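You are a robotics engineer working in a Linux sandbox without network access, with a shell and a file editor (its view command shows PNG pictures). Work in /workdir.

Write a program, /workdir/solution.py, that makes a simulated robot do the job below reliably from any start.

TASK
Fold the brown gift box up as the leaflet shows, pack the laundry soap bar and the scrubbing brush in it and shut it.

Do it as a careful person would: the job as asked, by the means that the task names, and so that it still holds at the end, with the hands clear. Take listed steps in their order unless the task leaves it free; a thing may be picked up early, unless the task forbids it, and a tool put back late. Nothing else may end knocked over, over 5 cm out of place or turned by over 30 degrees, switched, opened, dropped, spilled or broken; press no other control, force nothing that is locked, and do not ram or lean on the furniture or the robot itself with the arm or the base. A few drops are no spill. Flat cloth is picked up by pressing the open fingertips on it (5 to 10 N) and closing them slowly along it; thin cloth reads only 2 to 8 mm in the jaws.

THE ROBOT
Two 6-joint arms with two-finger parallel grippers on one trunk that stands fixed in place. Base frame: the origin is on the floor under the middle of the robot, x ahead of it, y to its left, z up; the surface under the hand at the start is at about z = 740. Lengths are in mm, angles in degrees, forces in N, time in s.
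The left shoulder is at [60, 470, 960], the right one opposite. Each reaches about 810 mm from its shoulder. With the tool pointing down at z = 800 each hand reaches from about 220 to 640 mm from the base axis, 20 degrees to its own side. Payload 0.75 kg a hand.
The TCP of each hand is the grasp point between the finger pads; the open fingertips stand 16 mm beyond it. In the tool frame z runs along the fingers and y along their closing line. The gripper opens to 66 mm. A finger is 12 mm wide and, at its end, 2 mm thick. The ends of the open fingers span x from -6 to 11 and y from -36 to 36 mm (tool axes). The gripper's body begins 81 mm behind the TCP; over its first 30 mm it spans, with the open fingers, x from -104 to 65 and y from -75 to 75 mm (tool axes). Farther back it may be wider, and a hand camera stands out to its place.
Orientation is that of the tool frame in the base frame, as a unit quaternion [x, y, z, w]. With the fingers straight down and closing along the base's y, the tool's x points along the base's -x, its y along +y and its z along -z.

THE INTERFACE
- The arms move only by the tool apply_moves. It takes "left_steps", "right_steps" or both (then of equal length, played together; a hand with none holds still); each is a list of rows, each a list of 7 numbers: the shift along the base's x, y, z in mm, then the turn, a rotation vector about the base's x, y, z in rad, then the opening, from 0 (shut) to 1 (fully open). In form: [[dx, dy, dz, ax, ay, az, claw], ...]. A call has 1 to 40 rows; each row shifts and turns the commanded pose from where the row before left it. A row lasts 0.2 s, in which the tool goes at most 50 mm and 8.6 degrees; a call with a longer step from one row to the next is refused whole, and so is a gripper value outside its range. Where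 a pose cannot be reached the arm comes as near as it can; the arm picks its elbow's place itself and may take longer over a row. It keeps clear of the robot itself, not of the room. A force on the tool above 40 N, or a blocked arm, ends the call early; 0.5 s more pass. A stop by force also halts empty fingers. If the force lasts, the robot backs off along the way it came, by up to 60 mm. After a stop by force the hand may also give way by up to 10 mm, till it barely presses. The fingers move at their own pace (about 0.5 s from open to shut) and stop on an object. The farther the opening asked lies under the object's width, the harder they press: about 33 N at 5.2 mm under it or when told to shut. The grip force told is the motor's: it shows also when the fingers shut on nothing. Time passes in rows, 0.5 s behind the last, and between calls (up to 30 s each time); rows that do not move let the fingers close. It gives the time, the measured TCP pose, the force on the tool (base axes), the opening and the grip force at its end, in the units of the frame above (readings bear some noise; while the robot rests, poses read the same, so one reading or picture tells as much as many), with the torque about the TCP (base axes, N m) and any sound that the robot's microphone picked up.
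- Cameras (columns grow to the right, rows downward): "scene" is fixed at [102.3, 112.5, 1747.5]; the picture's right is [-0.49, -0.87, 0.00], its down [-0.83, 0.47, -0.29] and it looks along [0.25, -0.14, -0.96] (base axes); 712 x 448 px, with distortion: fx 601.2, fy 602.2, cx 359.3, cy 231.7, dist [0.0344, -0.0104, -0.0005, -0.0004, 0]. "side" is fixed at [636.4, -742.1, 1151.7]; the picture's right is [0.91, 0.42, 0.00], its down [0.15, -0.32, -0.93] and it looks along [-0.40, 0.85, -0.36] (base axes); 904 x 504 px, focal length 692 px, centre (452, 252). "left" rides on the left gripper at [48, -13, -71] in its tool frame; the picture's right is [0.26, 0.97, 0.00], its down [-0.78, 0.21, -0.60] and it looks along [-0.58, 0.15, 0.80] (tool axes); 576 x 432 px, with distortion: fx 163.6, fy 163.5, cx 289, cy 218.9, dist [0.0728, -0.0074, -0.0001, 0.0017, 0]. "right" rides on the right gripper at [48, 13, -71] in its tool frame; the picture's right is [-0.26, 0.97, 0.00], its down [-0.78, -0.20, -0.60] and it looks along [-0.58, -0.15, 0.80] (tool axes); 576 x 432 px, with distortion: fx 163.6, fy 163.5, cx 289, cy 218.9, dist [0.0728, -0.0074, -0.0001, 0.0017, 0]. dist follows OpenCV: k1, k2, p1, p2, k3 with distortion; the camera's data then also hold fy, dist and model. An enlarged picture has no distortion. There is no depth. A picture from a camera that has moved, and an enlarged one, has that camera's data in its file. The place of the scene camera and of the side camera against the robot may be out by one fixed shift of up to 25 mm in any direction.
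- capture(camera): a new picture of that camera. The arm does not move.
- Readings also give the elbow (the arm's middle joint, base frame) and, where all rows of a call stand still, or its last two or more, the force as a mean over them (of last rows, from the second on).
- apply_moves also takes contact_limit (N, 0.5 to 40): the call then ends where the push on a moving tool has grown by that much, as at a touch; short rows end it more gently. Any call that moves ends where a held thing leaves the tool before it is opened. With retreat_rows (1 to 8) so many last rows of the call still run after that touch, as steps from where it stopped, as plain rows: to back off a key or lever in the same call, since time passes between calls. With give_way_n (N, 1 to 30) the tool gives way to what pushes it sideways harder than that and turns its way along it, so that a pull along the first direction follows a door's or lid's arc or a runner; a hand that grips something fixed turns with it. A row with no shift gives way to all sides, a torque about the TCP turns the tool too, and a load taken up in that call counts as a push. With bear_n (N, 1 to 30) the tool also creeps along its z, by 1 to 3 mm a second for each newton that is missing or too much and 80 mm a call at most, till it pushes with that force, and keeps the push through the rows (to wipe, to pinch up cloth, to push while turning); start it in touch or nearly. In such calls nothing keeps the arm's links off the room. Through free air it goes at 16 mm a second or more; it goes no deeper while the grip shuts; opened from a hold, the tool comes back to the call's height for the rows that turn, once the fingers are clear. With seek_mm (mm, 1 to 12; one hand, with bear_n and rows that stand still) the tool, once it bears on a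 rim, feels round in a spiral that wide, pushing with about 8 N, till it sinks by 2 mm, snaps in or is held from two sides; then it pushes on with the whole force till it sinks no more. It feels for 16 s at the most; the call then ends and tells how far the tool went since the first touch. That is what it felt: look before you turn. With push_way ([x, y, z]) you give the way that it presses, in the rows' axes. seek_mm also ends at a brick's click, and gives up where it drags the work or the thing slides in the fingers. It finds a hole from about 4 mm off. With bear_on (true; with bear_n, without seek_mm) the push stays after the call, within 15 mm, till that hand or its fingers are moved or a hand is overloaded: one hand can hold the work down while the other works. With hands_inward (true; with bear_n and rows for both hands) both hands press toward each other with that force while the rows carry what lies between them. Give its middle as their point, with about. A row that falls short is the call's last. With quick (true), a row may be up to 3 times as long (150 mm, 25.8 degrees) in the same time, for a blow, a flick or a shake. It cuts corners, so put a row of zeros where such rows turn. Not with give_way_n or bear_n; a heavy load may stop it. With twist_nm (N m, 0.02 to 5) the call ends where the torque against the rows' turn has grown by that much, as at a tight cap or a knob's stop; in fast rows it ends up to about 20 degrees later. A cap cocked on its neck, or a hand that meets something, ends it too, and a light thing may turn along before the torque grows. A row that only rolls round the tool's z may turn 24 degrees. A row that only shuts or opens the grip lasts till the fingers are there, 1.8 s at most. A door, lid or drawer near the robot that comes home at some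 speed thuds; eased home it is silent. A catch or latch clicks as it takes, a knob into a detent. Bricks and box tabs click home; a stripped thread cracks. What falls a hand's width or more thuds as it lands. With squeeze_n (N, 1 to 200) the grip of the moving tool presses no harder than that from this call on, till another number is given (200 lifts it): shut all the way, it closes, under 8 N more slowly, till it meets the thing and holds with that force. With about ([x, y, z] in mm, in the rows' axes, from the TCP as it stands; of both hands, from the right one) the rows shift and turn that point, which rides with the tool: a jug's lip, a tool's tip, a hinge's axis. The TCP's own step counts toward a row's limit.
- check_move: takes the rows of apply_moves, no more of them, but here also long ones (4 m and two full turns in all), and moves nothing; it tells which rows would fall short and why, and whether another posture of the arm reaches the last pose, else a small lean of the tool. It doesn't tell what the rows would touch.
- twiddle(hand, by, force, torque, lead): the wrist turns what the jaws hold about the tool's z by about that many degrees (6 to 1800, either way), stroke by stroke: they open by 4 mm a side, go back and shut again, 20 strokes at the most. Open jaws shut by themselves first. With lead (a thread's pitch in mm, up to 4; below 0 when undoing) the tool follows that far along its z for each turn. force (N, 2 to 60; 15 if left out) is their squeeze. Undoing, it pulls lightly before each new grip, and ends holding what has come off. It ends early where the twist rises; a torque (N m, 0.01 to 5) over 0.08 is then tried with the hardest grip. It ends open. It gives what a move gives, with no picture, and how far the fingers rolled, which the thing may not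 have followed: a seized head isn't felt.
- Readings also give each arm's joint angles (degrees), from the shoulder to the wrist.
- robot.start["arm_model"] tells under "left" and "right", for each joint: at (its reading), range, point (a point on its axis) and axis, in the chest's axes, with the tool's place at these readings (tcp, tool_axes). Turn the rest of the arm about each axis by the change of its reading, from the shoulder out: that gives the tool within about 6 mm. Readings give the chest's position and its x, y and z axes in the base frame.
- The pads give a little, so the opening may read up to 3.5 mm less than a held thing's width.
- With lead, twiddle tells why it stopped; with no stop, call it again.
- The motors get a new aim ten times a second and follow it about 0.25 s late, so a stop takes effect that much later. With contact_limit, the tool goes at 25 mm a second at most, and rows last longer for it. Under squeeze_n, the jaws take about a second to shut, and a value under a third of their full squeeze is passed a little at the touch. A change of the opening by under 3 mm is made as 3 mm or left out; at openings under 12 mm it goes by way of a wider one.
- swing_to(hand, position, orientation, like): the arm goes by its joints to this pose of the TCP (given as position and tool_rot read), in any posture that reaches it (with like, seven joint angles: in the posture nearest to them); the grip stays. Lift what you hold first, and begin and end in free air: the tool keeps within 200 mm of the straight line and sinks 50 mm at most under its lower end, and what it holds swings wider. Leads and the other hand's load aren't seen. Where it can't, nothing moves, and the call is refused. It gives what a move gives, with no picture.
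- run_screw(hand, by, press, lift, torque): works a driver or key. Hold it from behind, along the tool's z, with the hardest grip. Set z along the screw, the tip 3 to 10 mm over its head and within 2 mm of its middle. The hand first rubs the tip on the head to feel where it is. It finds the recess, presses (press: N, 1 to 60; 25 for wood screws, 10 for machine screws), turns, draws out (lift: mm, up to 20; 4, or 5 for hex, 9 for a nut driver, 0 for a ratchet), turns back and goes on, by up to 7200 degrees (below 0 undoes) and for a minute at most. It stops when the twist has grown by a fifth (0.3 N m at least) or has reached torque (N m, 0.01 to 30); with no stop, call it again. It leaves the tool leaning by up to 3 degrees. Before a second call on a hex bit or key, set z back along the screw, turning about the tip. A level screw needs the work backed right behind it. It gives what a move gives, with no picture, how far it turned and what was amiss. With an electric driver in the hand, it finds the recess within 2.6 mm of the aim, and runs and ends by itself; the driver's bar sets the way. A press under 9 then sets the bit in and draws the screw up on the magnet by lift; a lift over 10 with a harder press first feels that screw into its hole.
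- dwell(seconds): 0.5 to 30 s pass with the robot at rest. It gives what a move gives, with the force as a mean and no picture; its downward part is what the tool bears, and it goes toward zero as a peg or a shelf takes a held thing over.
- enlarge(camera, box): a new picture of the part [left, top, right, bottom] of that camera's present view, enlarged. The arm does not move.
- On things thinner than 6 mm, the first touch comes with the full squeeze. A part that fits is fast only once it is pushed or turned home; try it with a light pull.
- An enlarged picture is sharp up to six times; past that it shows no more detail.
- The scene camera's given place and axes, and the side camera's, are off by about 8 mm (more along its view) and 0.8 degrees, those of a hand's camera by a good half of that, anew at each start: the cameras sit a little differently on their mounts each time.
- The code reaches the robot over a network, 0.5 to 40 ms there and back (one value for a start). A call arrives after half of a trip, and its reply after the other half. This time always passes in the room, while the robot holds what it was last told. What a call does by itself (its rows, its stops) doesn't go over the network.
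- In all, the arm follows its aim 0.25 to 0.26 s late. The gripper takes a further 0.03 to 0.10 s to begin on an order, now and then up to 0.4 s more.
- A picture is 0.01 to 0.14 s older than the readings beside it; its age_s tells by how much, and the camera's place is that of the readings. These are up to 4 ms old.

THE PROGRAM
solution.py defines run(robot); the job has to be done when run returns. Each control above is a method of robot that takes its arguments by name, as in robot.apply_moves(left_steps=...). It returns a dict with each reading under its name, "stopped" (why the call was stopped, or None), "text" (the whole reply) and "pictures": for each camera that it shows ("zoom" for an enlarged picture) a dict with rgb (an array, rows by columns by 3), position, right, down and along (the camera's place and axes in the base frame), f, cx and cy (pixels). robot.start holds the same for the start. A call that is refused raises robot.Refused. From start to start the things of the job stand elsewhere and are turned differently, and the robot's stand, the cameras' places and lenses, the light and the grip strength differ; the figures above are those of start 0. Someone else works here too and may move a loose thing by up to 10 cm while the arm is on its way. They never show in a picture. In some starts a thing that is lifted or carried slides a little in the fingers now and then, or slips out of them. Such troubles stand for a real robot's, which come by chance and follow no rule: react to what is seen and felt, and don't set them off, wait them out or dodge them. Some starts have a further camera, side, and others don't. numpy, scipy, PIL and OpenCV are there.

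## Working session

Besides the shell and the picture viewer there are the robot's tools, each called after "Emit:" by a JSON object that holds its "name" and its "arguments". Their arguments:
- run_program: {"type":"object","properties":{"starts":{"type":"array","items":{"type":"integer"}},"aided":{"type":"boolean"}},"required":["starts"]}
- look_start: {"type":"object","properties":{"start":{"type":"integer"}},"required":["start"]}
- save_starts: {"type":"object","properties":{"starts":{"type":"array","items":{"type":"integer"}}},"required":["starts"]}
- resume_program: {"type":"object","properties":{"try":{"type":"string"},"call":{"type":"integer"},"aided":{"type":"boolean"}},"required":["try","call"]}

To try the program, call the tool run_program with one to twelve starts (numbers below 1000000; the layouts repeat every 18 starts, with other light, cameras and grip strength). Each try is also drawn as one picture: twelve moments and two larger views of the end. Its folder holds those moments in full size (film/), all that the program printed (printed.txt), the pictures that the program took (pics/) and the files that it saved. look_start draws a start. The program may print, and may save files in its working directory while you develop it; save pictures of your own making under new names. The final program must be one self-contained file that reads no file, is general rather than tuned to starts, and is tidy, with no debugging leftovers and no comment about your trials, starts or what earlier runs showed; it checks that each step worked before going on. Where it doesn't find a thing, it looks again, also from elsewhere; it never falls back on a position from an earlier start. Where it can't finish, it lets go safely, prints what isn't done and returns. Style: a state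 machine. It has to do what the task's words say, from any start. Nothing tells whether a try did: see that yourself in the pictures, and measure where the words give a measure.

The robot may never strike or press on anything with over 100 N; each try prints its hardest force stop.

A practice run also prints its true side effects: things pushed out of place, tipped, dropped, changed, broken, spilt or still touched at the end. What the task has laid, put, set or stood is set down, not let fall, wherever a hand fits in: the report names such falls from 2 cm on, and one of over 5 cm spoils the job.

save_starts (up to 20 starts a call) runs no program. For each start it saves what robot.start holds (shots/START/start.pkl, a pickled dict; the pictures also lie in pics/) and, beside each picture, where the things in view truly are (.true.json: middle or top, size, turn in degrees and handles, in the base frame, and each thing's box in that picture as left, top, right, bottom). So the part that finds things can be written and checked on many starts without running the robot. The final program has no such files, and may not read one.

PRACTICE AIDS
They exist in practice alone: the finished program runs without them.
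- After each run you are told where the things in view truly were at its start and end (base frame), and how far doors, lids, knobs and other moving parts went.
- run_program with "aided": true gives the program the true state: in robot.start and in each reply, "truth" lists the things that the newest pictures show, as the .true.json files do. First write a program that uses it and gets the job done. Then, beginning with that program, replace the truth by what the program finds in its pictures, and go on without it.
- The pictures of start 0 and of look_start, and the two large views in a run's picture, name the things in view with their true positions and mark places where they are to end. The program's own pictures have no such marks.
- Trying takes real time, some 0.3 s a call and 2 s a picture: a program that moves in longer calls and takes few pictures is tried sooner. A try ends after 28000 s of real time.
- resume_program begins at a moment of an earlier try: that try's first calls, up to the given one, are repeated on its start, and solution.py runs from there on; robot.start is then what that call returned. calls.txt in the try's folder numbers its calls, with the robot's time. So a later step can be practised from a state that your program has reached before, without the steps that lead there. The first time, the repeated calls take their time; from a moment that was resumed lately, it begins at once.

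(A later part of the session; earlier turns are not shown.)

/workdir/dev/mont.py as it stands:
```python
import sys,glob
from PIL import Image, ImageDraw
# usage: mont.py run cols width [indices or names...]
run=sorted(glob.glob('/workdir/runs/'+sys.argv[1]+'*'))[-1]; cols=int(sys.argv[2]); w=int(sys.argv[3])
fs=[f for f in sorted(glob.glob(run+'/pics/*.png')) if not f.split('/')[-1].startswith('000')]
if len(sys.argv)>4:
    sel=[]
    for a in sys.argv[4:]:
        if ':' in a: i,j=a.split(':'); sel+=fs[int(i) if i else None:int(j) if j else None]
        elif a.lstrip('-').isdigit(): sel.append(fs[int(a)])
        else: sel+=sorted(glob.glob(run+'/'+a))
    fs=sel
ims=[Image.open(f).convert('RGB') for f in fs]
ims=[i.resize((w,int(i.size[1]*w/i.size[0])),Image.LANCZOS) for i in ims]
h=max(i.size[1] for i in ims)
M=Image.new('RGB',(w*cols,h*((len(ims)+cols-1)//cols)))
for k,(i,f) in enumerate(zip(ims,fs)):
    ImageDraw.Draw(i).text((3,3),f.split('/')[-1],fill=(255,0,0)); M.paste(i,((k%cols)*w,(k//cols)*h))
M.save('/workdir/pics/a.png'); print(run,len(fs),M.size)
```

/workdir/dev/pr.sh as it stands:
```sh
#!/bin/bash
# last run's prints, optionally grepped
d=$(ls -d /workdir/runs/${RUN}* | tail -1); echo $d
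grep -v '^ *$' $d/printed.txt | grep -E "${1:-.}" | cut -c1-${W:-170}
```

Emit:
{"name": "resume_program", "arguments": {"try": "040_start15", "call": 498, "aided": true}}

```text
start 15: the program ran to its end; ended at 593 s after 27 calls; force stops 0; side effects: gift box is still touched; gift box inner is still touched; picture: runs/042_start15/film.png
truly, at the start (base frame, mm): brown gift box middle [398.0, 58.0, 741.0], turned 38.0 degrees; laundry soap bar middle [357.0, -330.0, 754.0], turned 12.0 degrees; brown gift box inside top [397.0, 60.0, 743.0], turned 38.0 degrees; scrubbing brush middle [336.0, -225.0, 755.0], turned 8.0 degrees; brown gift box back wall middle [333.0, 141.0, 741.0], turned to -0.0 degrees (shut 90.0, open 0.0); brown gift box left back ear middle [240.0, 65.0, 741.0], turned to 0.0 degrees (shut 90.0, open 0.0); brown gift box left side middle [303.0, -16.0, 741.0], turned to 0.0 degrees (shut 90.0, open 0.0); brown gift box lid middle [271.0, 220.0, 741.0], turned to -0.0 degrees (shut 90.0, open 0.0); brown gift box right back ear middle [429.0, 213.0, 741.0], turned to 0.0 degrees (shut 90.0, open 0.0); brown gift box right side middle [493.0, 133.0, 741.0], turned to -0.0 degrees (shut 90.0, open 0.0); brown gift box left lid wing middle [184.0, 156.0, 741.0], turned to 0.0 degrees (shut 90.0, open 0.0); brown gift box left front ear middle [367.0, -96.0, 741.0], turned to -0.0 degrees (shut 90.0, open 0.0); brown gift box front wall middle [463.0, -24.0, 741.0], turned to -0.0 degrees (shut 90.0, open 0.0); brown gift box right lid wing middle [355.0, 290.0, 741.0], turned to 0.0 degrees (shut 90.0, open 0.0); brown gift box wall top middle [483.0, -50.0, 741.0], turned to -0.0 degrees (shut 90.0, open 0.0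); brown gift box right front ear middle [556.0, 52.0, 741.0], turned to -0.0 degrees (shut 90.0, open 0.0)
truly, at the end (base frame, mm): brown gift box middle [375.0, 46.0, 741.0], turned 9.0 degrees; laundry soap bar middle [357.0, -330.0, 754.0], turned 12.0 degrees; brown gift box inside top [375.0, 48.0, 743.0], turned 9.0 degrees; scrubbing brush middle [336.0, -225.0, 755.0], turned 8.0 degrees; brown gift box front wall middle [388.0, -30.0, 770.0], turned to 88.7 degrees (shut 90.0, open 0.0); brown gift box inner wall middle [385.0, -14.0, 778.0], turned to 108.1 degrees (shut 90.0, open 0.0); brown gift box wall top middle [387.0, -28.0, 801.0], turned to 47.1 degrees (shut 90.0, open 0.0); brown gift box left front ear middle [325.0, -37.0, 771.0], turned to 89.5 degrees (shut 90.0, open 0.0); brown gift box left side middle [284.0, 31.0, 770.0], turned to 87.8 degrees (shut 90.0, open 0.0); brown gift box right side middle [466.0, 61.0, 770.0], turned to 87.9 degrees (shut 90.0, open 0.0); brown gift box right back ear middle [425.0, 131.0, 771.0], turned to 85.6 degrees (shut 90.0, open 0.0); brown gift box left back ear middle [300.0, 110.0, 771.0], turned to 84.8 degrees (shut 90.0, open 0.0); brown gift box back wall middle [358.0, 150.0, 741.0], turned to 0.0 degrees (shut 90.0, open 0.0); brown gift box lid middle [342.0, 248.0, 741.0], turned to -0.0 degrees (shut 90.0, open 0.0); brown gift box left lid wing middle [234.0, 234.0, 742.0], turned to 0.1 degrees (shut 90.0, open 0.0); brown gift box right lid wing middle [448.0, 269.0, 742.0], turned to 0.1 degrees (shut 90.0, open 0.0)
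truly, parts that move: brown gift box back wall turns from 90 (shut) to 0 (open) degrees: -0 at the start, -0.5 to 0.1 on the way, 0 at the end; brown gift box left back ear turns from 90 (shut) to 0 (open) degrees: 0 at the start, 0 to 84.9 on the way, 84.8 at the end; brown gift box left side turns from 90 (shut) to 0 (open) degrees: 0 at the start, 0 to 88 on the way, 87.8 at the end; brown gift box lid turns from 90 (shut) to 0 (open) degrees: -0 at the start, -0 to 0.2 on the way, -0 at the end; brown gift box right back ear turns from 90 (shut) to 0 (open) degrees: 0 at the start, 0 to 85.7 on the way, 85.6 at the end; brown gift box right side turns from 90 (shut) to 0 (open) degrees: -0 at the start, -0 to 88 on the way, 87.9 at the end; brown gift box left lid wing turns from 90 (shut) to 0 (open) degrees: 0 at the start, 0 to 0.1 on the way, 0.1 at the end; brown gift box left front ear turns from 90 (shut) to 0 (open) degrees: -0 at the start, -0 to 90 on the way, 89.5 at the end
```

```bash
cd /workdir && wc -l src/*.py dev/*.py
```

```text
   262 src/m1_model.py
   183 src/m2_rig.py
   194 src/m3_plan.py
   361 src/m5_skills.py
   124 src/m6_slide.py
    99 src/m7_job.py
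    14 dev/creep.py
    21 dev/dry.py
    19 dev/e1.py
    34 dev/e2.py
    35 dev/e3.py
    23 dev/e4.py
    43 dev/e5.py
    20 dev/e6.py
    10 dev/e7.py
   102 dev/exp2.py
    68 dev/exp_lib.py
    23 dev/feas.py
    20 dev/handview.py
    80 dev/harness.py
    23 dev/id1.py
    15 dev/id2.py
    16 dev/id3.py
    28 dev/id4.py
     6 dev/id5.py
    23 dev/id6.py
    21 dev/id7.py
    11 dev/jl.py
    27 dev/kin.py
    12 dev/lg.py
    19 dev/mont.py
    15 dev/t1.py
    39 dev/t2.py
    40 dev/t3.py
    33 dev/t4.py
    13 dev/top.py
    25 dev/util.py
  2101 total
```

```bash
cd /workdir && W=200 dev/pr.sh | tail -60; cat dev/t4.py; python3 dev/mont.py 042 2 700 'pics/*zoom.png'
```

```text
/workdir/runs/042_start15
moved w 8.6 L tip [  2.2 122.1   3.3] FL -3,-4,-25 FR 6,4,-2 t=566 #5 (362,54,12) fw=90 wt=59 iw=121 ls=88 lbe=85 rs=88 rbe=86 [90.5, 58.9, 120.6]
19.858848571777344 0.47691278497996853 42 [ 71.   33.7 102.3 -74.5  17.1 154.4] [ 0.4 -0.5 -0.7]
gap 14.24483871459961
gap 46.06221008300781
hover w 8.6 L tip [-51.9 -81.4  79.7] FL 1,-4,-2 FR 3,4,-1 t=575 #7 (371,51,10) wt=60 iw=120 [90.4, 59.9, 119.6]
touch w 8.6 L tip [-50.9 -84.1  61. ] FL 2,-5,-11 FR 3,4,-0 t=578 #11 (372,51,10)  [90.4, 60.2, 119.4]
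8 w 8.6 L tip [-50.8 -84.2  61. ] FL 3,-4,-10 FR 4,4,-1 t=579 #14 (372,51,10) lfe=90 [90.4, 60.4, 119.2]
13 w 8.6 L tip [-50.7 -84.6  60.9] FL -1,0,-12 FR 2,4,-1 t=580 #15 (372,50,10)  [90.4, 60.4, 119.1]
18 w 8.6 L tip [-50.7 -84.1  60.8] FL -2,4,-14 FR 3,3,-3 t=581 #16 (372,50,10)  [90.4, 60.3, 119.2]
23 w 8.6 L tip [-50.8 -84.2  60.7] FL 2,-1,-20 FR 3,3,-1 t=581 #17 (372,50,10)  [90.4, 60.4, 119.2]
28 w 8.6 L tip [-50.8 -84.3  60.6] FL -0,-1,-27 FR 4,2,-2 t=582 #18 (372,50,10)  [90.4, 60.4, 119.2]
32 w 8.6 L tip [-50.5 -84.5  60.4] FL 1,-2,-29 FR 2,2,-0 t=583 #19 (372,50,10)  [90.4, 60.5, 119.1]
grip 12 w 11.3 L tip [-50.7 -84.7  60.4] FL 0,-1,-29 FR 7,7,-2 t=584 #21 (372,50,9) wt=57 iw=120 [90.4, 57.2, 119.8]
grip 15 w 16.0 L tip [-50.7 -84.7  60.4] FL -1,-0,-28 FR 5,5,-2 t=585 #22 (373,50,9) iw=117 [90.2, 56.7, 117.1]
grip 0 w 8.6 L tip [-50.6 -84.6  60.4] FL 1,-0,-29 FR 6,7,-1 t=586 #23 (372,51,10) wt=59 iw=121 [90.5, 58.9, 120.6]
off w 8.6 L tip [-50.5 -84.3  85.6] FL 0,0,4 FR 6,6,-2 t=588 #24 (372,51,10)  [90.4, 59.4, 120.1]
open 16 w 15.6 L tip [-50.5 -84.2  85.5] FL -1,-1,4 FR 6,8,-1 t=590 #25 (373,48,9) wt=54 iw=119 [90.1, 53.6, 119.0]
open 25 w 25.4 L tip [-50.5 -84.2  85.5] FL -0,0,3 FR -3,-4,-2 t=591 #26 (375,44,9) fw=89 wt=50 iw=112 [89.3, 49.7, 112.1]
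open 40 w 39.8 L tip [-50.5 -84.2  85.5] FL -0,0,4 FR -0,1,-6 t=593 #27 (375,46,9) wt=47 iw=108 [88.7, 47.1, 108.1]
END t=593 #27 (375,46,9) fw=89 wt=47 iw=108 ls=88 lfe=90 lbe=85 rs=88 rbe=86

def main(job):
    rig = job.rig; h = 'right'; B = job.world.box; inv = B.inverse(); w = job.world
    for k in HANDS: rig.aim[k] = rig.aim[k].opened(0)
    def note(tag): print(tag, 'w', rig.pose(h).width, 'L tip', inv(rig.pose('left').tip()), 'FL', I(inv.rot @ rig.effort('left')), 'FR', I(inv.rot @ rig.effort(h)), rig.brief(True), [round(rig.true_angles()[k], 1) for k in ROLL])
    rig.go(h, *[rig.aim[h].opened(22)] * 3, stuck=True); rig.go(h, rig.aim[h].shifted(B.rot @ (55, -3, 6)), step=12); rig.go(h, *[rig.aim[h].opened(0)] * 5, stuck=True); note('moved')
    mine = arm_balls(h, rig.pose(h).tcp, rig.pose(h).rot, 9); best = None
    for lean, rot in tool_turns((35, 42, 48), 10, 10):
        edges = np.vstack([FINGER_EDGES, FINGER_EDGES * (1, -1, 1)]) @ rot.T
        slope = (edges[:, 2] / np.maximum(edges[:, 1], 1e-3)).min()
        if slope > 0.62: continue
        e = edges[np.argmin(edges[:, 2] / np.maximum(edges[:, 1], 1e-3))]
        p = tip_at(np.array([-62, -71, 64]) - unit(e) * 16, rot).seen_from(B); q, st, _, _ = arm_inverse('left', p.tcp, p.rot)
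        if st > 580 or (q < LOW_JOINTS).any() or (q > HIGH_JOINTS).any(): continue
        b = arm_balls('left', p.tcp, p.rot, 0)
        room = min((box_distance(inv(b), w.angles) - ARM_RADII)[FINGER_COUNT:].min(), (w.distance(b) - ARM_RADII).min(), arm_gap(mine, b[None])[0] - 5)
        if best is None or room > best[0]: best = (room, p, slope, lean, q)
    room, p, slope, lean, q = best; print(room, slope, lean, q, inv.rot @ p.rot[:, 2])
    here = rig.pose('left').opened(0); rig.aim['left'] = rig.sprung('left', here, rig.effort('left')); rig.sent['left'] = rig.command('left')
    rig.go('left', here, here.shifted(Z * 110), step=15); rig.settle('left', tries=0)
    start = posture('left', rig.aim['left']); back = p.shifted(Z * 30 - p.rot[:, 2] * 40)
    gap = lambda poses: min(arm_gap(mine, arm_balls('left', x.tcp, x.rot, 0)[None])[0] for x in poses)
    for via in (back, back.shifted(np.array([-30, 60, 40])), back.shifted(np.array([-30, 120, 60]))):
        way = joint_line('left', start, posture('left', via), 20) + joint_line('left', posture('left', via), posture('left', back), 6); print('gap', gap(way))
        if gap(way) > 25: break
    rig.go('left', *way, p.shifted(Z * 22), step=20); rig.settle('left'); note('hover')
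    rig.touch('left', p.shifted(Z * 4)); note('touch'); rig.zoom('side', B([-20, -70, 40]), 110)
    for f in (8, 13, 18, 23, 28, 32):
        rig.hold_force('left', -Z * f, tries=1, within=0); note(f)
    rig.zoom('side', B([-20, -70, 40]), 110)
    for wd in (12, 15, 0): rig.go(h, *[rig.aim[h].opened(wd)] * 3, stuck=True); note(f'grip {wd}')
    here = rig.pose('left').opened(0); rig.go('left', here, here.shifted(Z * 25), step=10); note('off')
    for wd in (16, 25, 40): rig.go(h, *[rig.aim[h].opened(wd)] * 3, stuck=True); note(f'open {wd}')
/workdir/runs/042_start15 2 (1400, 390)
```

View /workdir/pics/a.png

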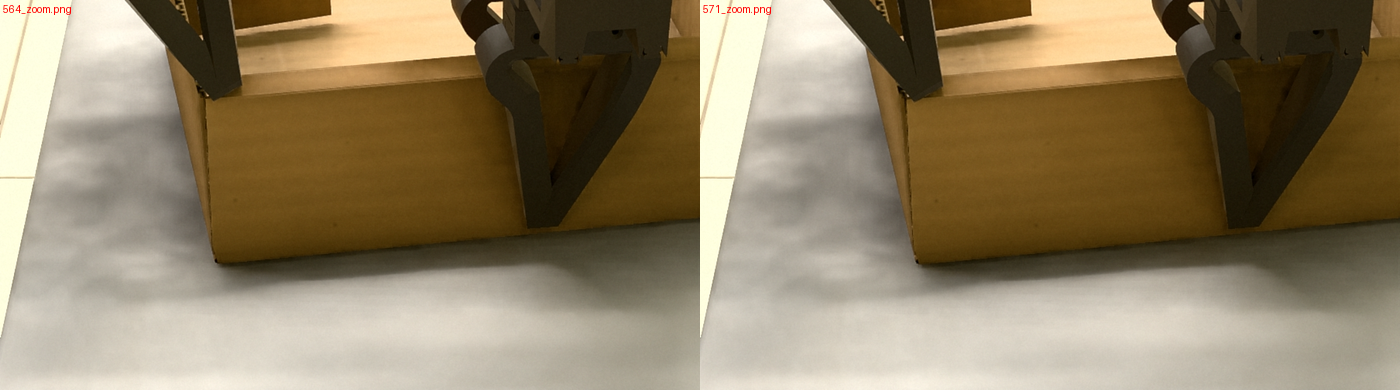

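```bash
cd /workdir && cat src/m1_model.py src/m2_rig.py
```

```text
"""Folds the gift box, packs the soap bar and the brush into it and shuts it.

Lengths are in mm, forces in N, angles in degrees unless a name says otherwise.
Box frame: origin on the table under the middle of the base, y toward the lid, z up.
"""
import functools
import heapq
import itertools
from dataclasses import dataclass, replace

import cv2
import numpy as np
from scipy.spatial.transform import Rotation

HANDS = ("left", "right")
OTHER = {"left": "right", "right": "left"}
X, Y, Z = np.eye(3)
TABLE_Z = 740.0


class Trouble(Exception):
    """A step did not go as it should; the state machine looks again and decides."""


# ---------------------------------------------------------------- small geometry

def sind(a):
    return np.sin(np.radians(a))


def cosd(a):
    return np.cos(np.radians(a))


def unit(v):
    v = np.asarray(v, float)
    return v / np.linalg.norm(v, axis=-1, keepdims=True)


def capped(v, most):
    return v * min(1.0, most / max(np.linalg.norm(v), 1e-9))


def wrap(a):
    return (a + 180.0) % 360.0 - 180.0


def from_rotvec(v):
    return cv2.Rodrigues(np.asarray(v, float))[0]


def to_rotvec(rot):
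    return Rotation.from_matrix(rot).as_rotvec()


def turn(axis, degrees):
    return from_rotvec(np.asarray(axis, float) * np.radians(degrees))


def tool_axes(z, y):
    """The tool's orientation with the fingers along z, closing as nearly as may be along y."""
    z = unit(z)
    y = unit(y - z * (y @ z))
    return np.stack([np.cross(y, z), y, z], 1)


@dataclass
class Frame:
    """A rigid transform."""
    rot: np.ndarray
    origin: np.ndarray

    def __call__(self, points):
        return np.asarray(points, float) @ self.rot.T + self.origin

    def __matmul__(self, inner):
        return Frame(self.rot @ inner.rot, self(inner.origin))

    def inverse(self):
        return Frame(self.rot.T, -self.origin @ self.rot)

    def flat(self):
        """Its place on the table as x, y and yaw."""
        return np.array([*self.origin[:2], np.degrees(np.arctan2(self.rot[1, 0], self.rot[0, 0]))])


def on_table(place):
    return Frame(turn(Z, place[2]), np.array([place[0], place[1], TABLE_Z]))


def cuboid_distance(points, low, high):
    """Signed distance from points to an upright cuboid."""
    beyond = np.maximum(np.subtract(low, points), np.subtract(points, high))
    return np.linalg.norm(np.maximum(beyond, 0), axis=-1) + np.minimum(beyond.max(-1), 0)


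# ---------------------------------------------------------------- the blank

BOARD = 2.8


@dataclass
class Panel:
    """A stiff part of the blank, as it lies flat. Its crease runs across `out`, `at` from the middle."""
    parent: str
    out: np.ndarray
    at: float
    outline: np.ndarray

    @property
    def length(self):
        return (self.outline @ self.out[:2]).max() - self.at


def make_panels():
    def both_halves(half):
        return np.array(half + [(-x, y) for x, y in half[::-1]], float)

    panels = {
        "base": Panel("", Y, 0.0, both_halves([(91.5, -76.5), (91.5, 76.5)])),
        "front wall": Panel("base", -Y, 76.5, both_halves([(93, -133.3), (93, -76.5)])),
        "wall top": Panel("front wall", -Y, 133.3, both_halves([(89.5, -140.2), (89.5, -133.3)])),
        "inner wall": Panel("wall top", -Y, 140.2, both_halves([(86, -196.2), (89, -140.2)])),
        "back wall": Panel("base", Y, 76.5, both_halves([(92, 76.5), (92, 133.8)])),
        "lid": Panel("back wall", Y, 133.8, both_halves([(88, 133.8), (88, 276.8)])),
        "lid flap": Panel("lid", Y, 276.8, both_halves([(83, 276.8), (83, 312), (70.5, 326)])),
    }
    side = np.array([(91.5, -74.6), (148.8, -74.6), (148.8, 74.6), (91.5, 74.6)])
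    ear = np.array([(95, 73.2), (147.3, 73.2), (147.3, 113), (137.5, 133), (95, 133)])
    wing = np.array([(87, 140.2), (107, 147), (118, 159), (128, 175), (135.6, 194.2), (135.6, 251), (87, 270)])
    for name, s in (("left", -1), ("right", 1)):
        panels[f"{name} side"] = Panel("base", s * X, 91.5, side * (s, 1))
        panels[f"{name} front ear"] = Panel(f"{name} side", -Y, 73.2, ear * (s, -1))
        panels[f"{name} back ear"] = Panel(f"{name} side", Y, 73.2, ear * (s, 1))
        panels[f"{name} lid wing"] = Panel("lid", s * X, 87.0, wing * (s, 1))
    return panels


PANELS = make_panels()
CREASES = [name for name in PANELS if name != "base"]
SIDES = ["left side", "right side"]
EARS = ["left front ear", "right front ear", "left back ear", "right back ear"]
WINGS = ["left lid wing", "right lid wing"]
ROLL = ["front wall", "wall top", "inner wall"]
LID = ["back wall", "lid", "lid flap", *WINGS]


def crease_axis(name):
    """A point on a panel's crease and the direction about which it folds up, on the flat blank."""
    panel = PANELS[name]
    return panel.out * panel.at + Z * BOARD / 2, np.cross(panel.out, Z)


def panel_frames(angles):
    """Where each panel of the flat blank goes, in the box frame, at these crease angles."""
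    frames = {"base": Frame(np.eye(3), np.zeros(3))}
    for name in CREASES:
        point, axis = crease_axis(name)
        rot = turn(axis, angles.get(name, 0.0))
        frames[name] = frames[PANELS[name].parent] @ Frame(rot, point - rot @ point)
    return frames


def box_distance(points, angles, skip=()):
    """Distance from points in the box frame to the nearest panel."""
    nearest = np.full(points.shape[:-1], np.inf)
    for name, frame in panel_frames(angles).items():
        if name not in skip:
            outline = PANELS[name].outline
            local = (points - frame.origin) @ frame.rot
            nearest = np.minimum(nearest, cuboid_distance(local, [*outline.min(0), 0], [*outline.max(0), BOARD]))
    return nearest


# ---------------------------------------------------------------- the arms

SHOULDER = {"left": np.array([60.0, 470.0, 960.0]), "right": np.array([60.0, -470.0, 960.0])}
MIRROR = {"left": -1, "right": 1}
UPPER_ARM, FOREARM, WRIST_TO_TCP, ELBOW_OFFSET = 305.94, 300.0, 199.8, 11.31
JOINT_STIFFNESS = np.array([78.0, 260.0, 210.0, 55.0, 110.0, 20.0])  # N m per rad
JOINT_PLAY = np.array([0.13, 0.8, 0.47, 0.17, 0.26, 0.17])
JOINT_SAG = np.array([0.0, 1.3, 0.15, 0.0, 0.0, 0.0])
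JAW = 66.0
TIP = np.array([2.5, 0.0, 16.0])
TRUNK_RADIUS = 85.0
PLATFORM = ([-400, -590, 780], [172, 590, 843])


def arm_forward(hand, q):
    """The TCP's position, the tool's orientation and the Jacobian (m, rad) at six joint angles."""
    s, shoulder = MIRROR[hand], SHOULDER[hand]
    waist = turn(Z, s * q[0])
    elbow = shoulder + waist @ turn(Y, q[1] + ELBOW_OFFSET)[:, 2] * UPPER_ARM
    forearm = waist @ turn(Y, q[1] + q[2])
    wrist = elbow + forearm[:, 2] * FOREARM
    rolled = forearm @ turn(Z, s * q[3])
    rot = rolled @ turn(Y, q[4]) @ turn(Z, s * q[5])
    tcp = wrist + rot[:, 2] * WRIST_TO_TCP
    axes = np.array([s * Z, waist[:, 1], waist[:, 1], s * forearm[:, 2], rolled[:, 1], s * rot[:, 2]])
    levers = (tcp - np.array([shoulder, shoulder, elbow, wrist, wrist, wrist])) / 1000
    return tcp, rot, np.hstack([np.cross(axes, levers), axes]).T


def arm_inverse(hand, tcp, rot):
    """Joint angles, the stretch from shoulder to wrist, the wrist and the elbow, for arrays of poses."""
    s = MIRROR[hand]
    wrist = tcp - rot[..., 2] * WRIST_TO_TCP
    w = wrist - SHOULDER[hand]
    stretch = np.linalg.norm(w, axis=-1)
    d = np.clip(stretch, 50, UPPER_ARM + FOREARM - 0.1)
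    azimuth = np.arctan2(w[..., 1], w[..., 0])
    slope = np.arctan2(np.hypot(w[..., 0], w[..., 1]), w[..., 2])
    upper = slope - np.arccos((UPPER_ARM ** 2 + d ** 2 - FOREARM ** 2) / (2 * UPPER_ARM * d))
    fore = slope + np.arccos((FOREARM ** 2 + d ** 2 - UPPER_ARM ** 2) / (2 * FOREARM * d))
    ca, sa, cf, sf = np.cos(azimuth), np.sin(azimuth), np.cos(fore), np.sin(fore)
    axes = np.stack([np.stack(row, -1) for row in
                     ((ca * cf, sa * cf, -sf), (-sa, ca, 0 * ca), (ca * sf, sa * sf, cf))], -2)
    m = axes @ rot
    upper = upper - np.radians(ELBOW_OFFSET)
    q = np.stack([s * azimuth, upper, fore - upper, s * np.arctan2(m[..., 1, 2], m[..., 0, 2]),
                  np.arccos(np.clip(m[..., 2, 2], -1, 1)), s * np.arctan2(m[..., 2, 1], -m[..., 2, 0])], -1)
    return np.degrees(q), stretch, wrist, wrist - axes[..., 2, :] * FOREARM


# The corners of a fingertip, from the middle of its pad, and the edges that run from them toward the hand.
FINGER_CORNERS = np.array([(x, y, 0.0) for x in (-6, 6) for y in (0, 2)])
FINGER_EDGES = np.array([(x, y, -1.0) for x in (-0.34, 0.34) for y in (0.1, 0.45)])

# The hand as spheres (x, y, z, radius) in the tool frame. A finger's y counts from its pad's tip.
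FINGER_BALLS = np.array([(2, 4.5, -2, 9), (-4, 9, -20, 11), (7, 9, -20, 11), (-13, 15, -46, 14), (15, 15, -46, 14),
                         (0, 17, -66, 18)], float)
BODY_BALLS = np.array([*[(x, y, -88, 18) for x in (-9, 9) for y in (-63, -32, 32, 63)], (0, 0, -90, 24),
                       (48, 0, -86, 19), (-18, 0, -116, 34), (-60, 0, -122, 18), (-86, 0, -116, 26),
                       (-104, 0, -106, 26), (0, 0, -155, 36), (0, 0, -200, 38)], float)
FOREARM_BALLS = np.linspace(0.17, 1, 6)
HAND_RADII = np.concatenate([FINGER_BALLS[:, 3], FINGER_BALLS[:, 3], BODY_BALLS[:, 3]])
ARM_RADII = np.concatenate([HAND_RADII, np.full(len(FOREARM_BALLS), 36.0)])
FINGER_COUNT = 2 * len(FINGER_BALLS)


def hand_balls(tcp, rot, width):
    """The centres of the hand's spheres for arrays of poses and openings."""
    side = np.concatenate([np.ones(len(FINGER_BALLS)), -np.ones(len(FINGER_BALLS)), np.zeros(len(BODY_BALLS))])
    local = np.concatenate([FINGER_BALLS[:, :3], FINGER_BALLS[:, :3] * (1, -1, 1), BODY_BALLS[:, :3]])
    local = local + np.multiply.outer(np.multiply.outer(np.asarray(width) / 2, side), Y)
    return local @ np.swapaxes(rot, -1, -2) + tcp[..., None, :]


def arm_balls(hand, tcp, rot, width):
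    """The centres of the spheres of the hand and the forearm."""
    _, _, wrist, elbow = arm_inverse(hand, tcp, rot)
    forearm = wrist[..., None, :] + (elbow - wrist)[..., None, :] * FOREARM_BALLS[:, None]
    return np.concatenate([hand_balls(tcp, rot, width), forearm], -2)


def arm_gap(one, others):
    """The least gap between one arm's spheres (any number of poses) and each of the other arm's poses."""
    a = one.reshape(-1, 3).astype(np.float32) - np.float32([400, 0, 800])
    b = others.astype(np.float32) - np.float32([400, 0, 800])
    square = (b * b).sum(-1)[..., None] + (a * a).sum(-1) - 2 * b @ a.T
    gaps = np.sqrt(np.maximum(square, 0)) - np.resize(ARM_RADII, len(a)).astype(np.float32)
    return (gaps.min(-1) - ARM_RADII).min(-1)


# ---------------------------------------------------------------- moving the arms

@dataclass
class Pose:
    """A pose of the tool with its opening."""
    tcp: np.ndarray
    rot: np.ndarray
    width: float

    def seen_from(self, frame):
        return Pose(frame(self.tcp), frame.rot @ self.rot, self.width)

    def shifted(self, by):
        return Pose(self.tcp + by, self.rot, self.width)

    def opened(self, width):
        return Pose(self.tcp, self.rot, width)

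    def tip(self, finger=0):
        """The tip of the finger on the tool's +y (1) or -y (-1) side, or the point between the tips."""
        return self.tcp + self.rot @ (TIP + Y * finger * self.width / 2)


def posture(hand, pose):
    """The joint angles and the opening for a pose."""
    return np.append(arm_inverse(hand, pose.tcp, pose.rot)[0], pose.width)


def posed(hand, q):
    return Pose(*arm_forward(hand, q)[:2], q[6])


def tip_at(point, rot, width=0.0, finger=0):
    """The pose that puts a fingertip at a point."""
    return Pose(point - rot @ (TIP + Y * finger * width / 2), rot, width)


def swung(pose, finger, axis, degrees):
    """The pose turned about one of its fingertips."""
    return tip_at(pose.tip(finger), turn(axis, degrees) @ pose.rot, pose.width, finger)


class Rig:
    """The robot's two arms.

    `aim` is where each tool would rest now if nothing touched it. What is `sent` differs from that by the joints'
    sag, and by their friction, which makes each joint trail in the direction of its `lead`.
    """

    def __init__(self, robot):
        self.robot = robot
        self.reply = robot.start
        self.heard = ""
        self.aim = {hand: self.pose(hand) for hand in HANDS}
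        self.lead = {hand: np.zeros(6) for hand in HANDS}
        self.sent = {hand: self.command(hand) for hand in HANDS}

    def take(self, reply):
        if "left_position" in reply:
            self.reply = reply
            self.heard += reply["text"]
        return reply

    def pose(self, hand):
        rot = Rotation.from_quat(self.reply[f"{hand}_tool_rot"]).as_matrix()
        width = float(np.clip(self.reply[f"{hand}_width"], 0, JAW))
        return Pose(np.array(self.reply[f"{hand}_position"], float), rot, width)

    def joints(self, hand):
        return np.delete(self.reply[f"{hand}_joint angles"], 2)

    def effort(self, hand):
        """The force with which the tool pushes."""
        return -np.array(self.reply[f"{hand}_force"], float)

    def moment(self, hand):
        return np.array(self.reply[f"{hand}_moment"], float)

    def command(self, hand):
        return posed(hand, posture(hand, self.aim[hand]) + np.append(JOINT_PLAY * self.lead[hand] - JOINT_SAG, 0))

    def next_row(self, hand):
        """The row that takes the command as near to the aim as one row can."""
        last, goal = self.sent[hand], self.command(hand)
        shift, spin = capped(goal.tcp - last.tcp, 49.5), capped(to_rotvec(goal.rot @ last.rot.T), np.radians(8.5))
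        self.sent[hand] = Pose(last.tcp + shift, from_rotvec(spin) @ last.rot, goal.width)
        return [*map(float, shift), *map(float, spin), float(np.clip(goal.width / JAW, 0, 1))]

    def rows_to(self, hand, poses, step, angle, stuck):
        rows = []
        for pose in poses:
            start = self.aim[hand]
            shift, spin = pose.tcp - start.tcp, to_rotvec(pose.rot @ start.rot.T)
            count = int(np.ceil(max(np.linalg.norm(shift) / step, np.degrees(np.linalg.norm(spin)) / angle, 1e-6)))
            for share in np.linspace(0, 1, count + 1)[1:]:
                before = posture(hand, self.aim[hand])
                self.aim[hand] = Pose(start.tcp + shift * share, from_rotvec(spin * share) @ start.rot, pose.width)
                if not stuck:
                    self.lead[hand] = np.clip(self.lead[hand] + 25 * (posture(hand, self.aim[hand]) - before)[:6], -1, 1)
                rows.append(self.next_row(hand))
        while max(map(abs, (row := self.next_row(hand))[:6])) > 1e-4:
            rows.append(row)
        return rows

    def move(self, paths, step=40.0, angle=8.0, stuck=False, **options):
        """Takes the hands through their lists of poses, together. A tool that is stuck only changes its push."""
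        rows = {hand: self.rows_to(hand, poses, step, angle, stuck) for hand, poses in paths.items()}
        count = max(map(len, rows.values()))
        for hand in rows:
            rows[hand] += [[0.0] * 6 + [rows[hand][-1][6]]] * (count - len(rows[hand]))
        for first in range(0, count, 40):
            steps = {f"{hand}_steps": part[first:first + 40] for hand, part in rows.items()}
            reply = self.take(self.robot.apply_moves(**steps, **options))
            if reply["stopped"]:
                for hand in rows:
                    self.sent[hand], self.lead[hand] = self.pose(hand).opened(self.aim[hand].width), np.zeros(6)
                    self.aim[hand] = posed(hand, posture(hand, self.sent[hand]) + np.append(JOINT_SAG, 0))
                raise Trouble(reply["stopped"])

    def go(self, hand, *poses, **options):
        self.move({hand: poses}, **options)

    def settle(self, *hands, within=1.5, tries=2):
        """In free air: takes the readings as the truth about the aims, and moves again where they are off."""
        goals = {hand: self.aim[hand] for hand in hands}
        for tries_left in range(tries, -1, -1):
            for hand in hands:
                self.aim[hand] = self.pose(hand).opened(goals[hand].width)
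                self.sent[hand] = self.command(hand)
            off = {hand: [goal] for hand, goal in goals.items() if np.linalg.norm(goal.tcp - self.aim[hand].tcp) > within}
            if not off or not tries_left:
                return
            self.move(off)

    def sprung(self, hand, pose, force):
        """The aim at which the soft arm pushes with that much more force than it does at `pose`."""
        jacobian = arm_forward(hand, self.joints(hand))[2]
        give = jacobian @ (jacobian[:3].T @ force / JOINT_STIFFNESS)
        return Pose(pose.tcp + 1000 * give[:3], from_rotvec(give[3:]) @ pose.rot, pose.width)

    def push(self, hand, force):
        self.go(hand, self.sprung(hand, self.aim[hand], force), stuck=True)

    def lag_force(self, hand, goal):
        """How much harder the arm would have to push to get its TCP to a goal."""
        jacobian = arm_forward(hand, self.joints(hand))[2][:3]
        return np.linalg.solve(1000 * jacobian @ (jacobian / JOINT_STIFFNESS).T, goal.tcp - self.pose(hand).tcp)

    def follow(self, hand, path, most=8.0, step=12.0, note=None):
        """Goes through pairs of a pose and the force expected there, and pushes up to `most` harder where it lags."""
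        extra = np.zeros(3)
        for pose, force in path:
            self.go(hand, self.sprung(hand, pose, force + extra), step=step)
            extra = capped(extra + 0.6 * self.lag_force(hand, pose), most)
            if note: note(f"lag {np.round(pose.tcp - self.pose(hand).tcp)}")

    def hold_force(self, hand, force, tries=2, within=2.5):
        """Brings the push of a tool that is stuck on something to this force."""
        for _ in range(tries):
            error = force - self.effort(hand)
            if np.linalg.norm(error) < within:
                return
            self.push(hand, 0.7 * error)

    def touch(self, hand, pose):
        """Comes straight down to a pose, or on beyond it, until a fingertip touches something firm."""
        self.go(hand, pose.shifted(Z * 9), step=25)
        self.settle(hand, tries=0)
        free = self.effort(hand)[2]
        for depth in (1, 5, 9, 13, 17):
            self.go(hand, pose.shifted(-Z * depth), step=5)
            if free - self.effort(hand)[2] > 4.5:
                return
        raise Trouble("the finger found nothing to press on")

    def press_on(self, hand, pose, force):
        self.touch(hand, pose)
        self.hold_force(hand, force, tries=4, within=3.5)

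    def picture(self, camera):
        return self.take(self.robot.capture(camera=camera))["pictures"][camera]
```

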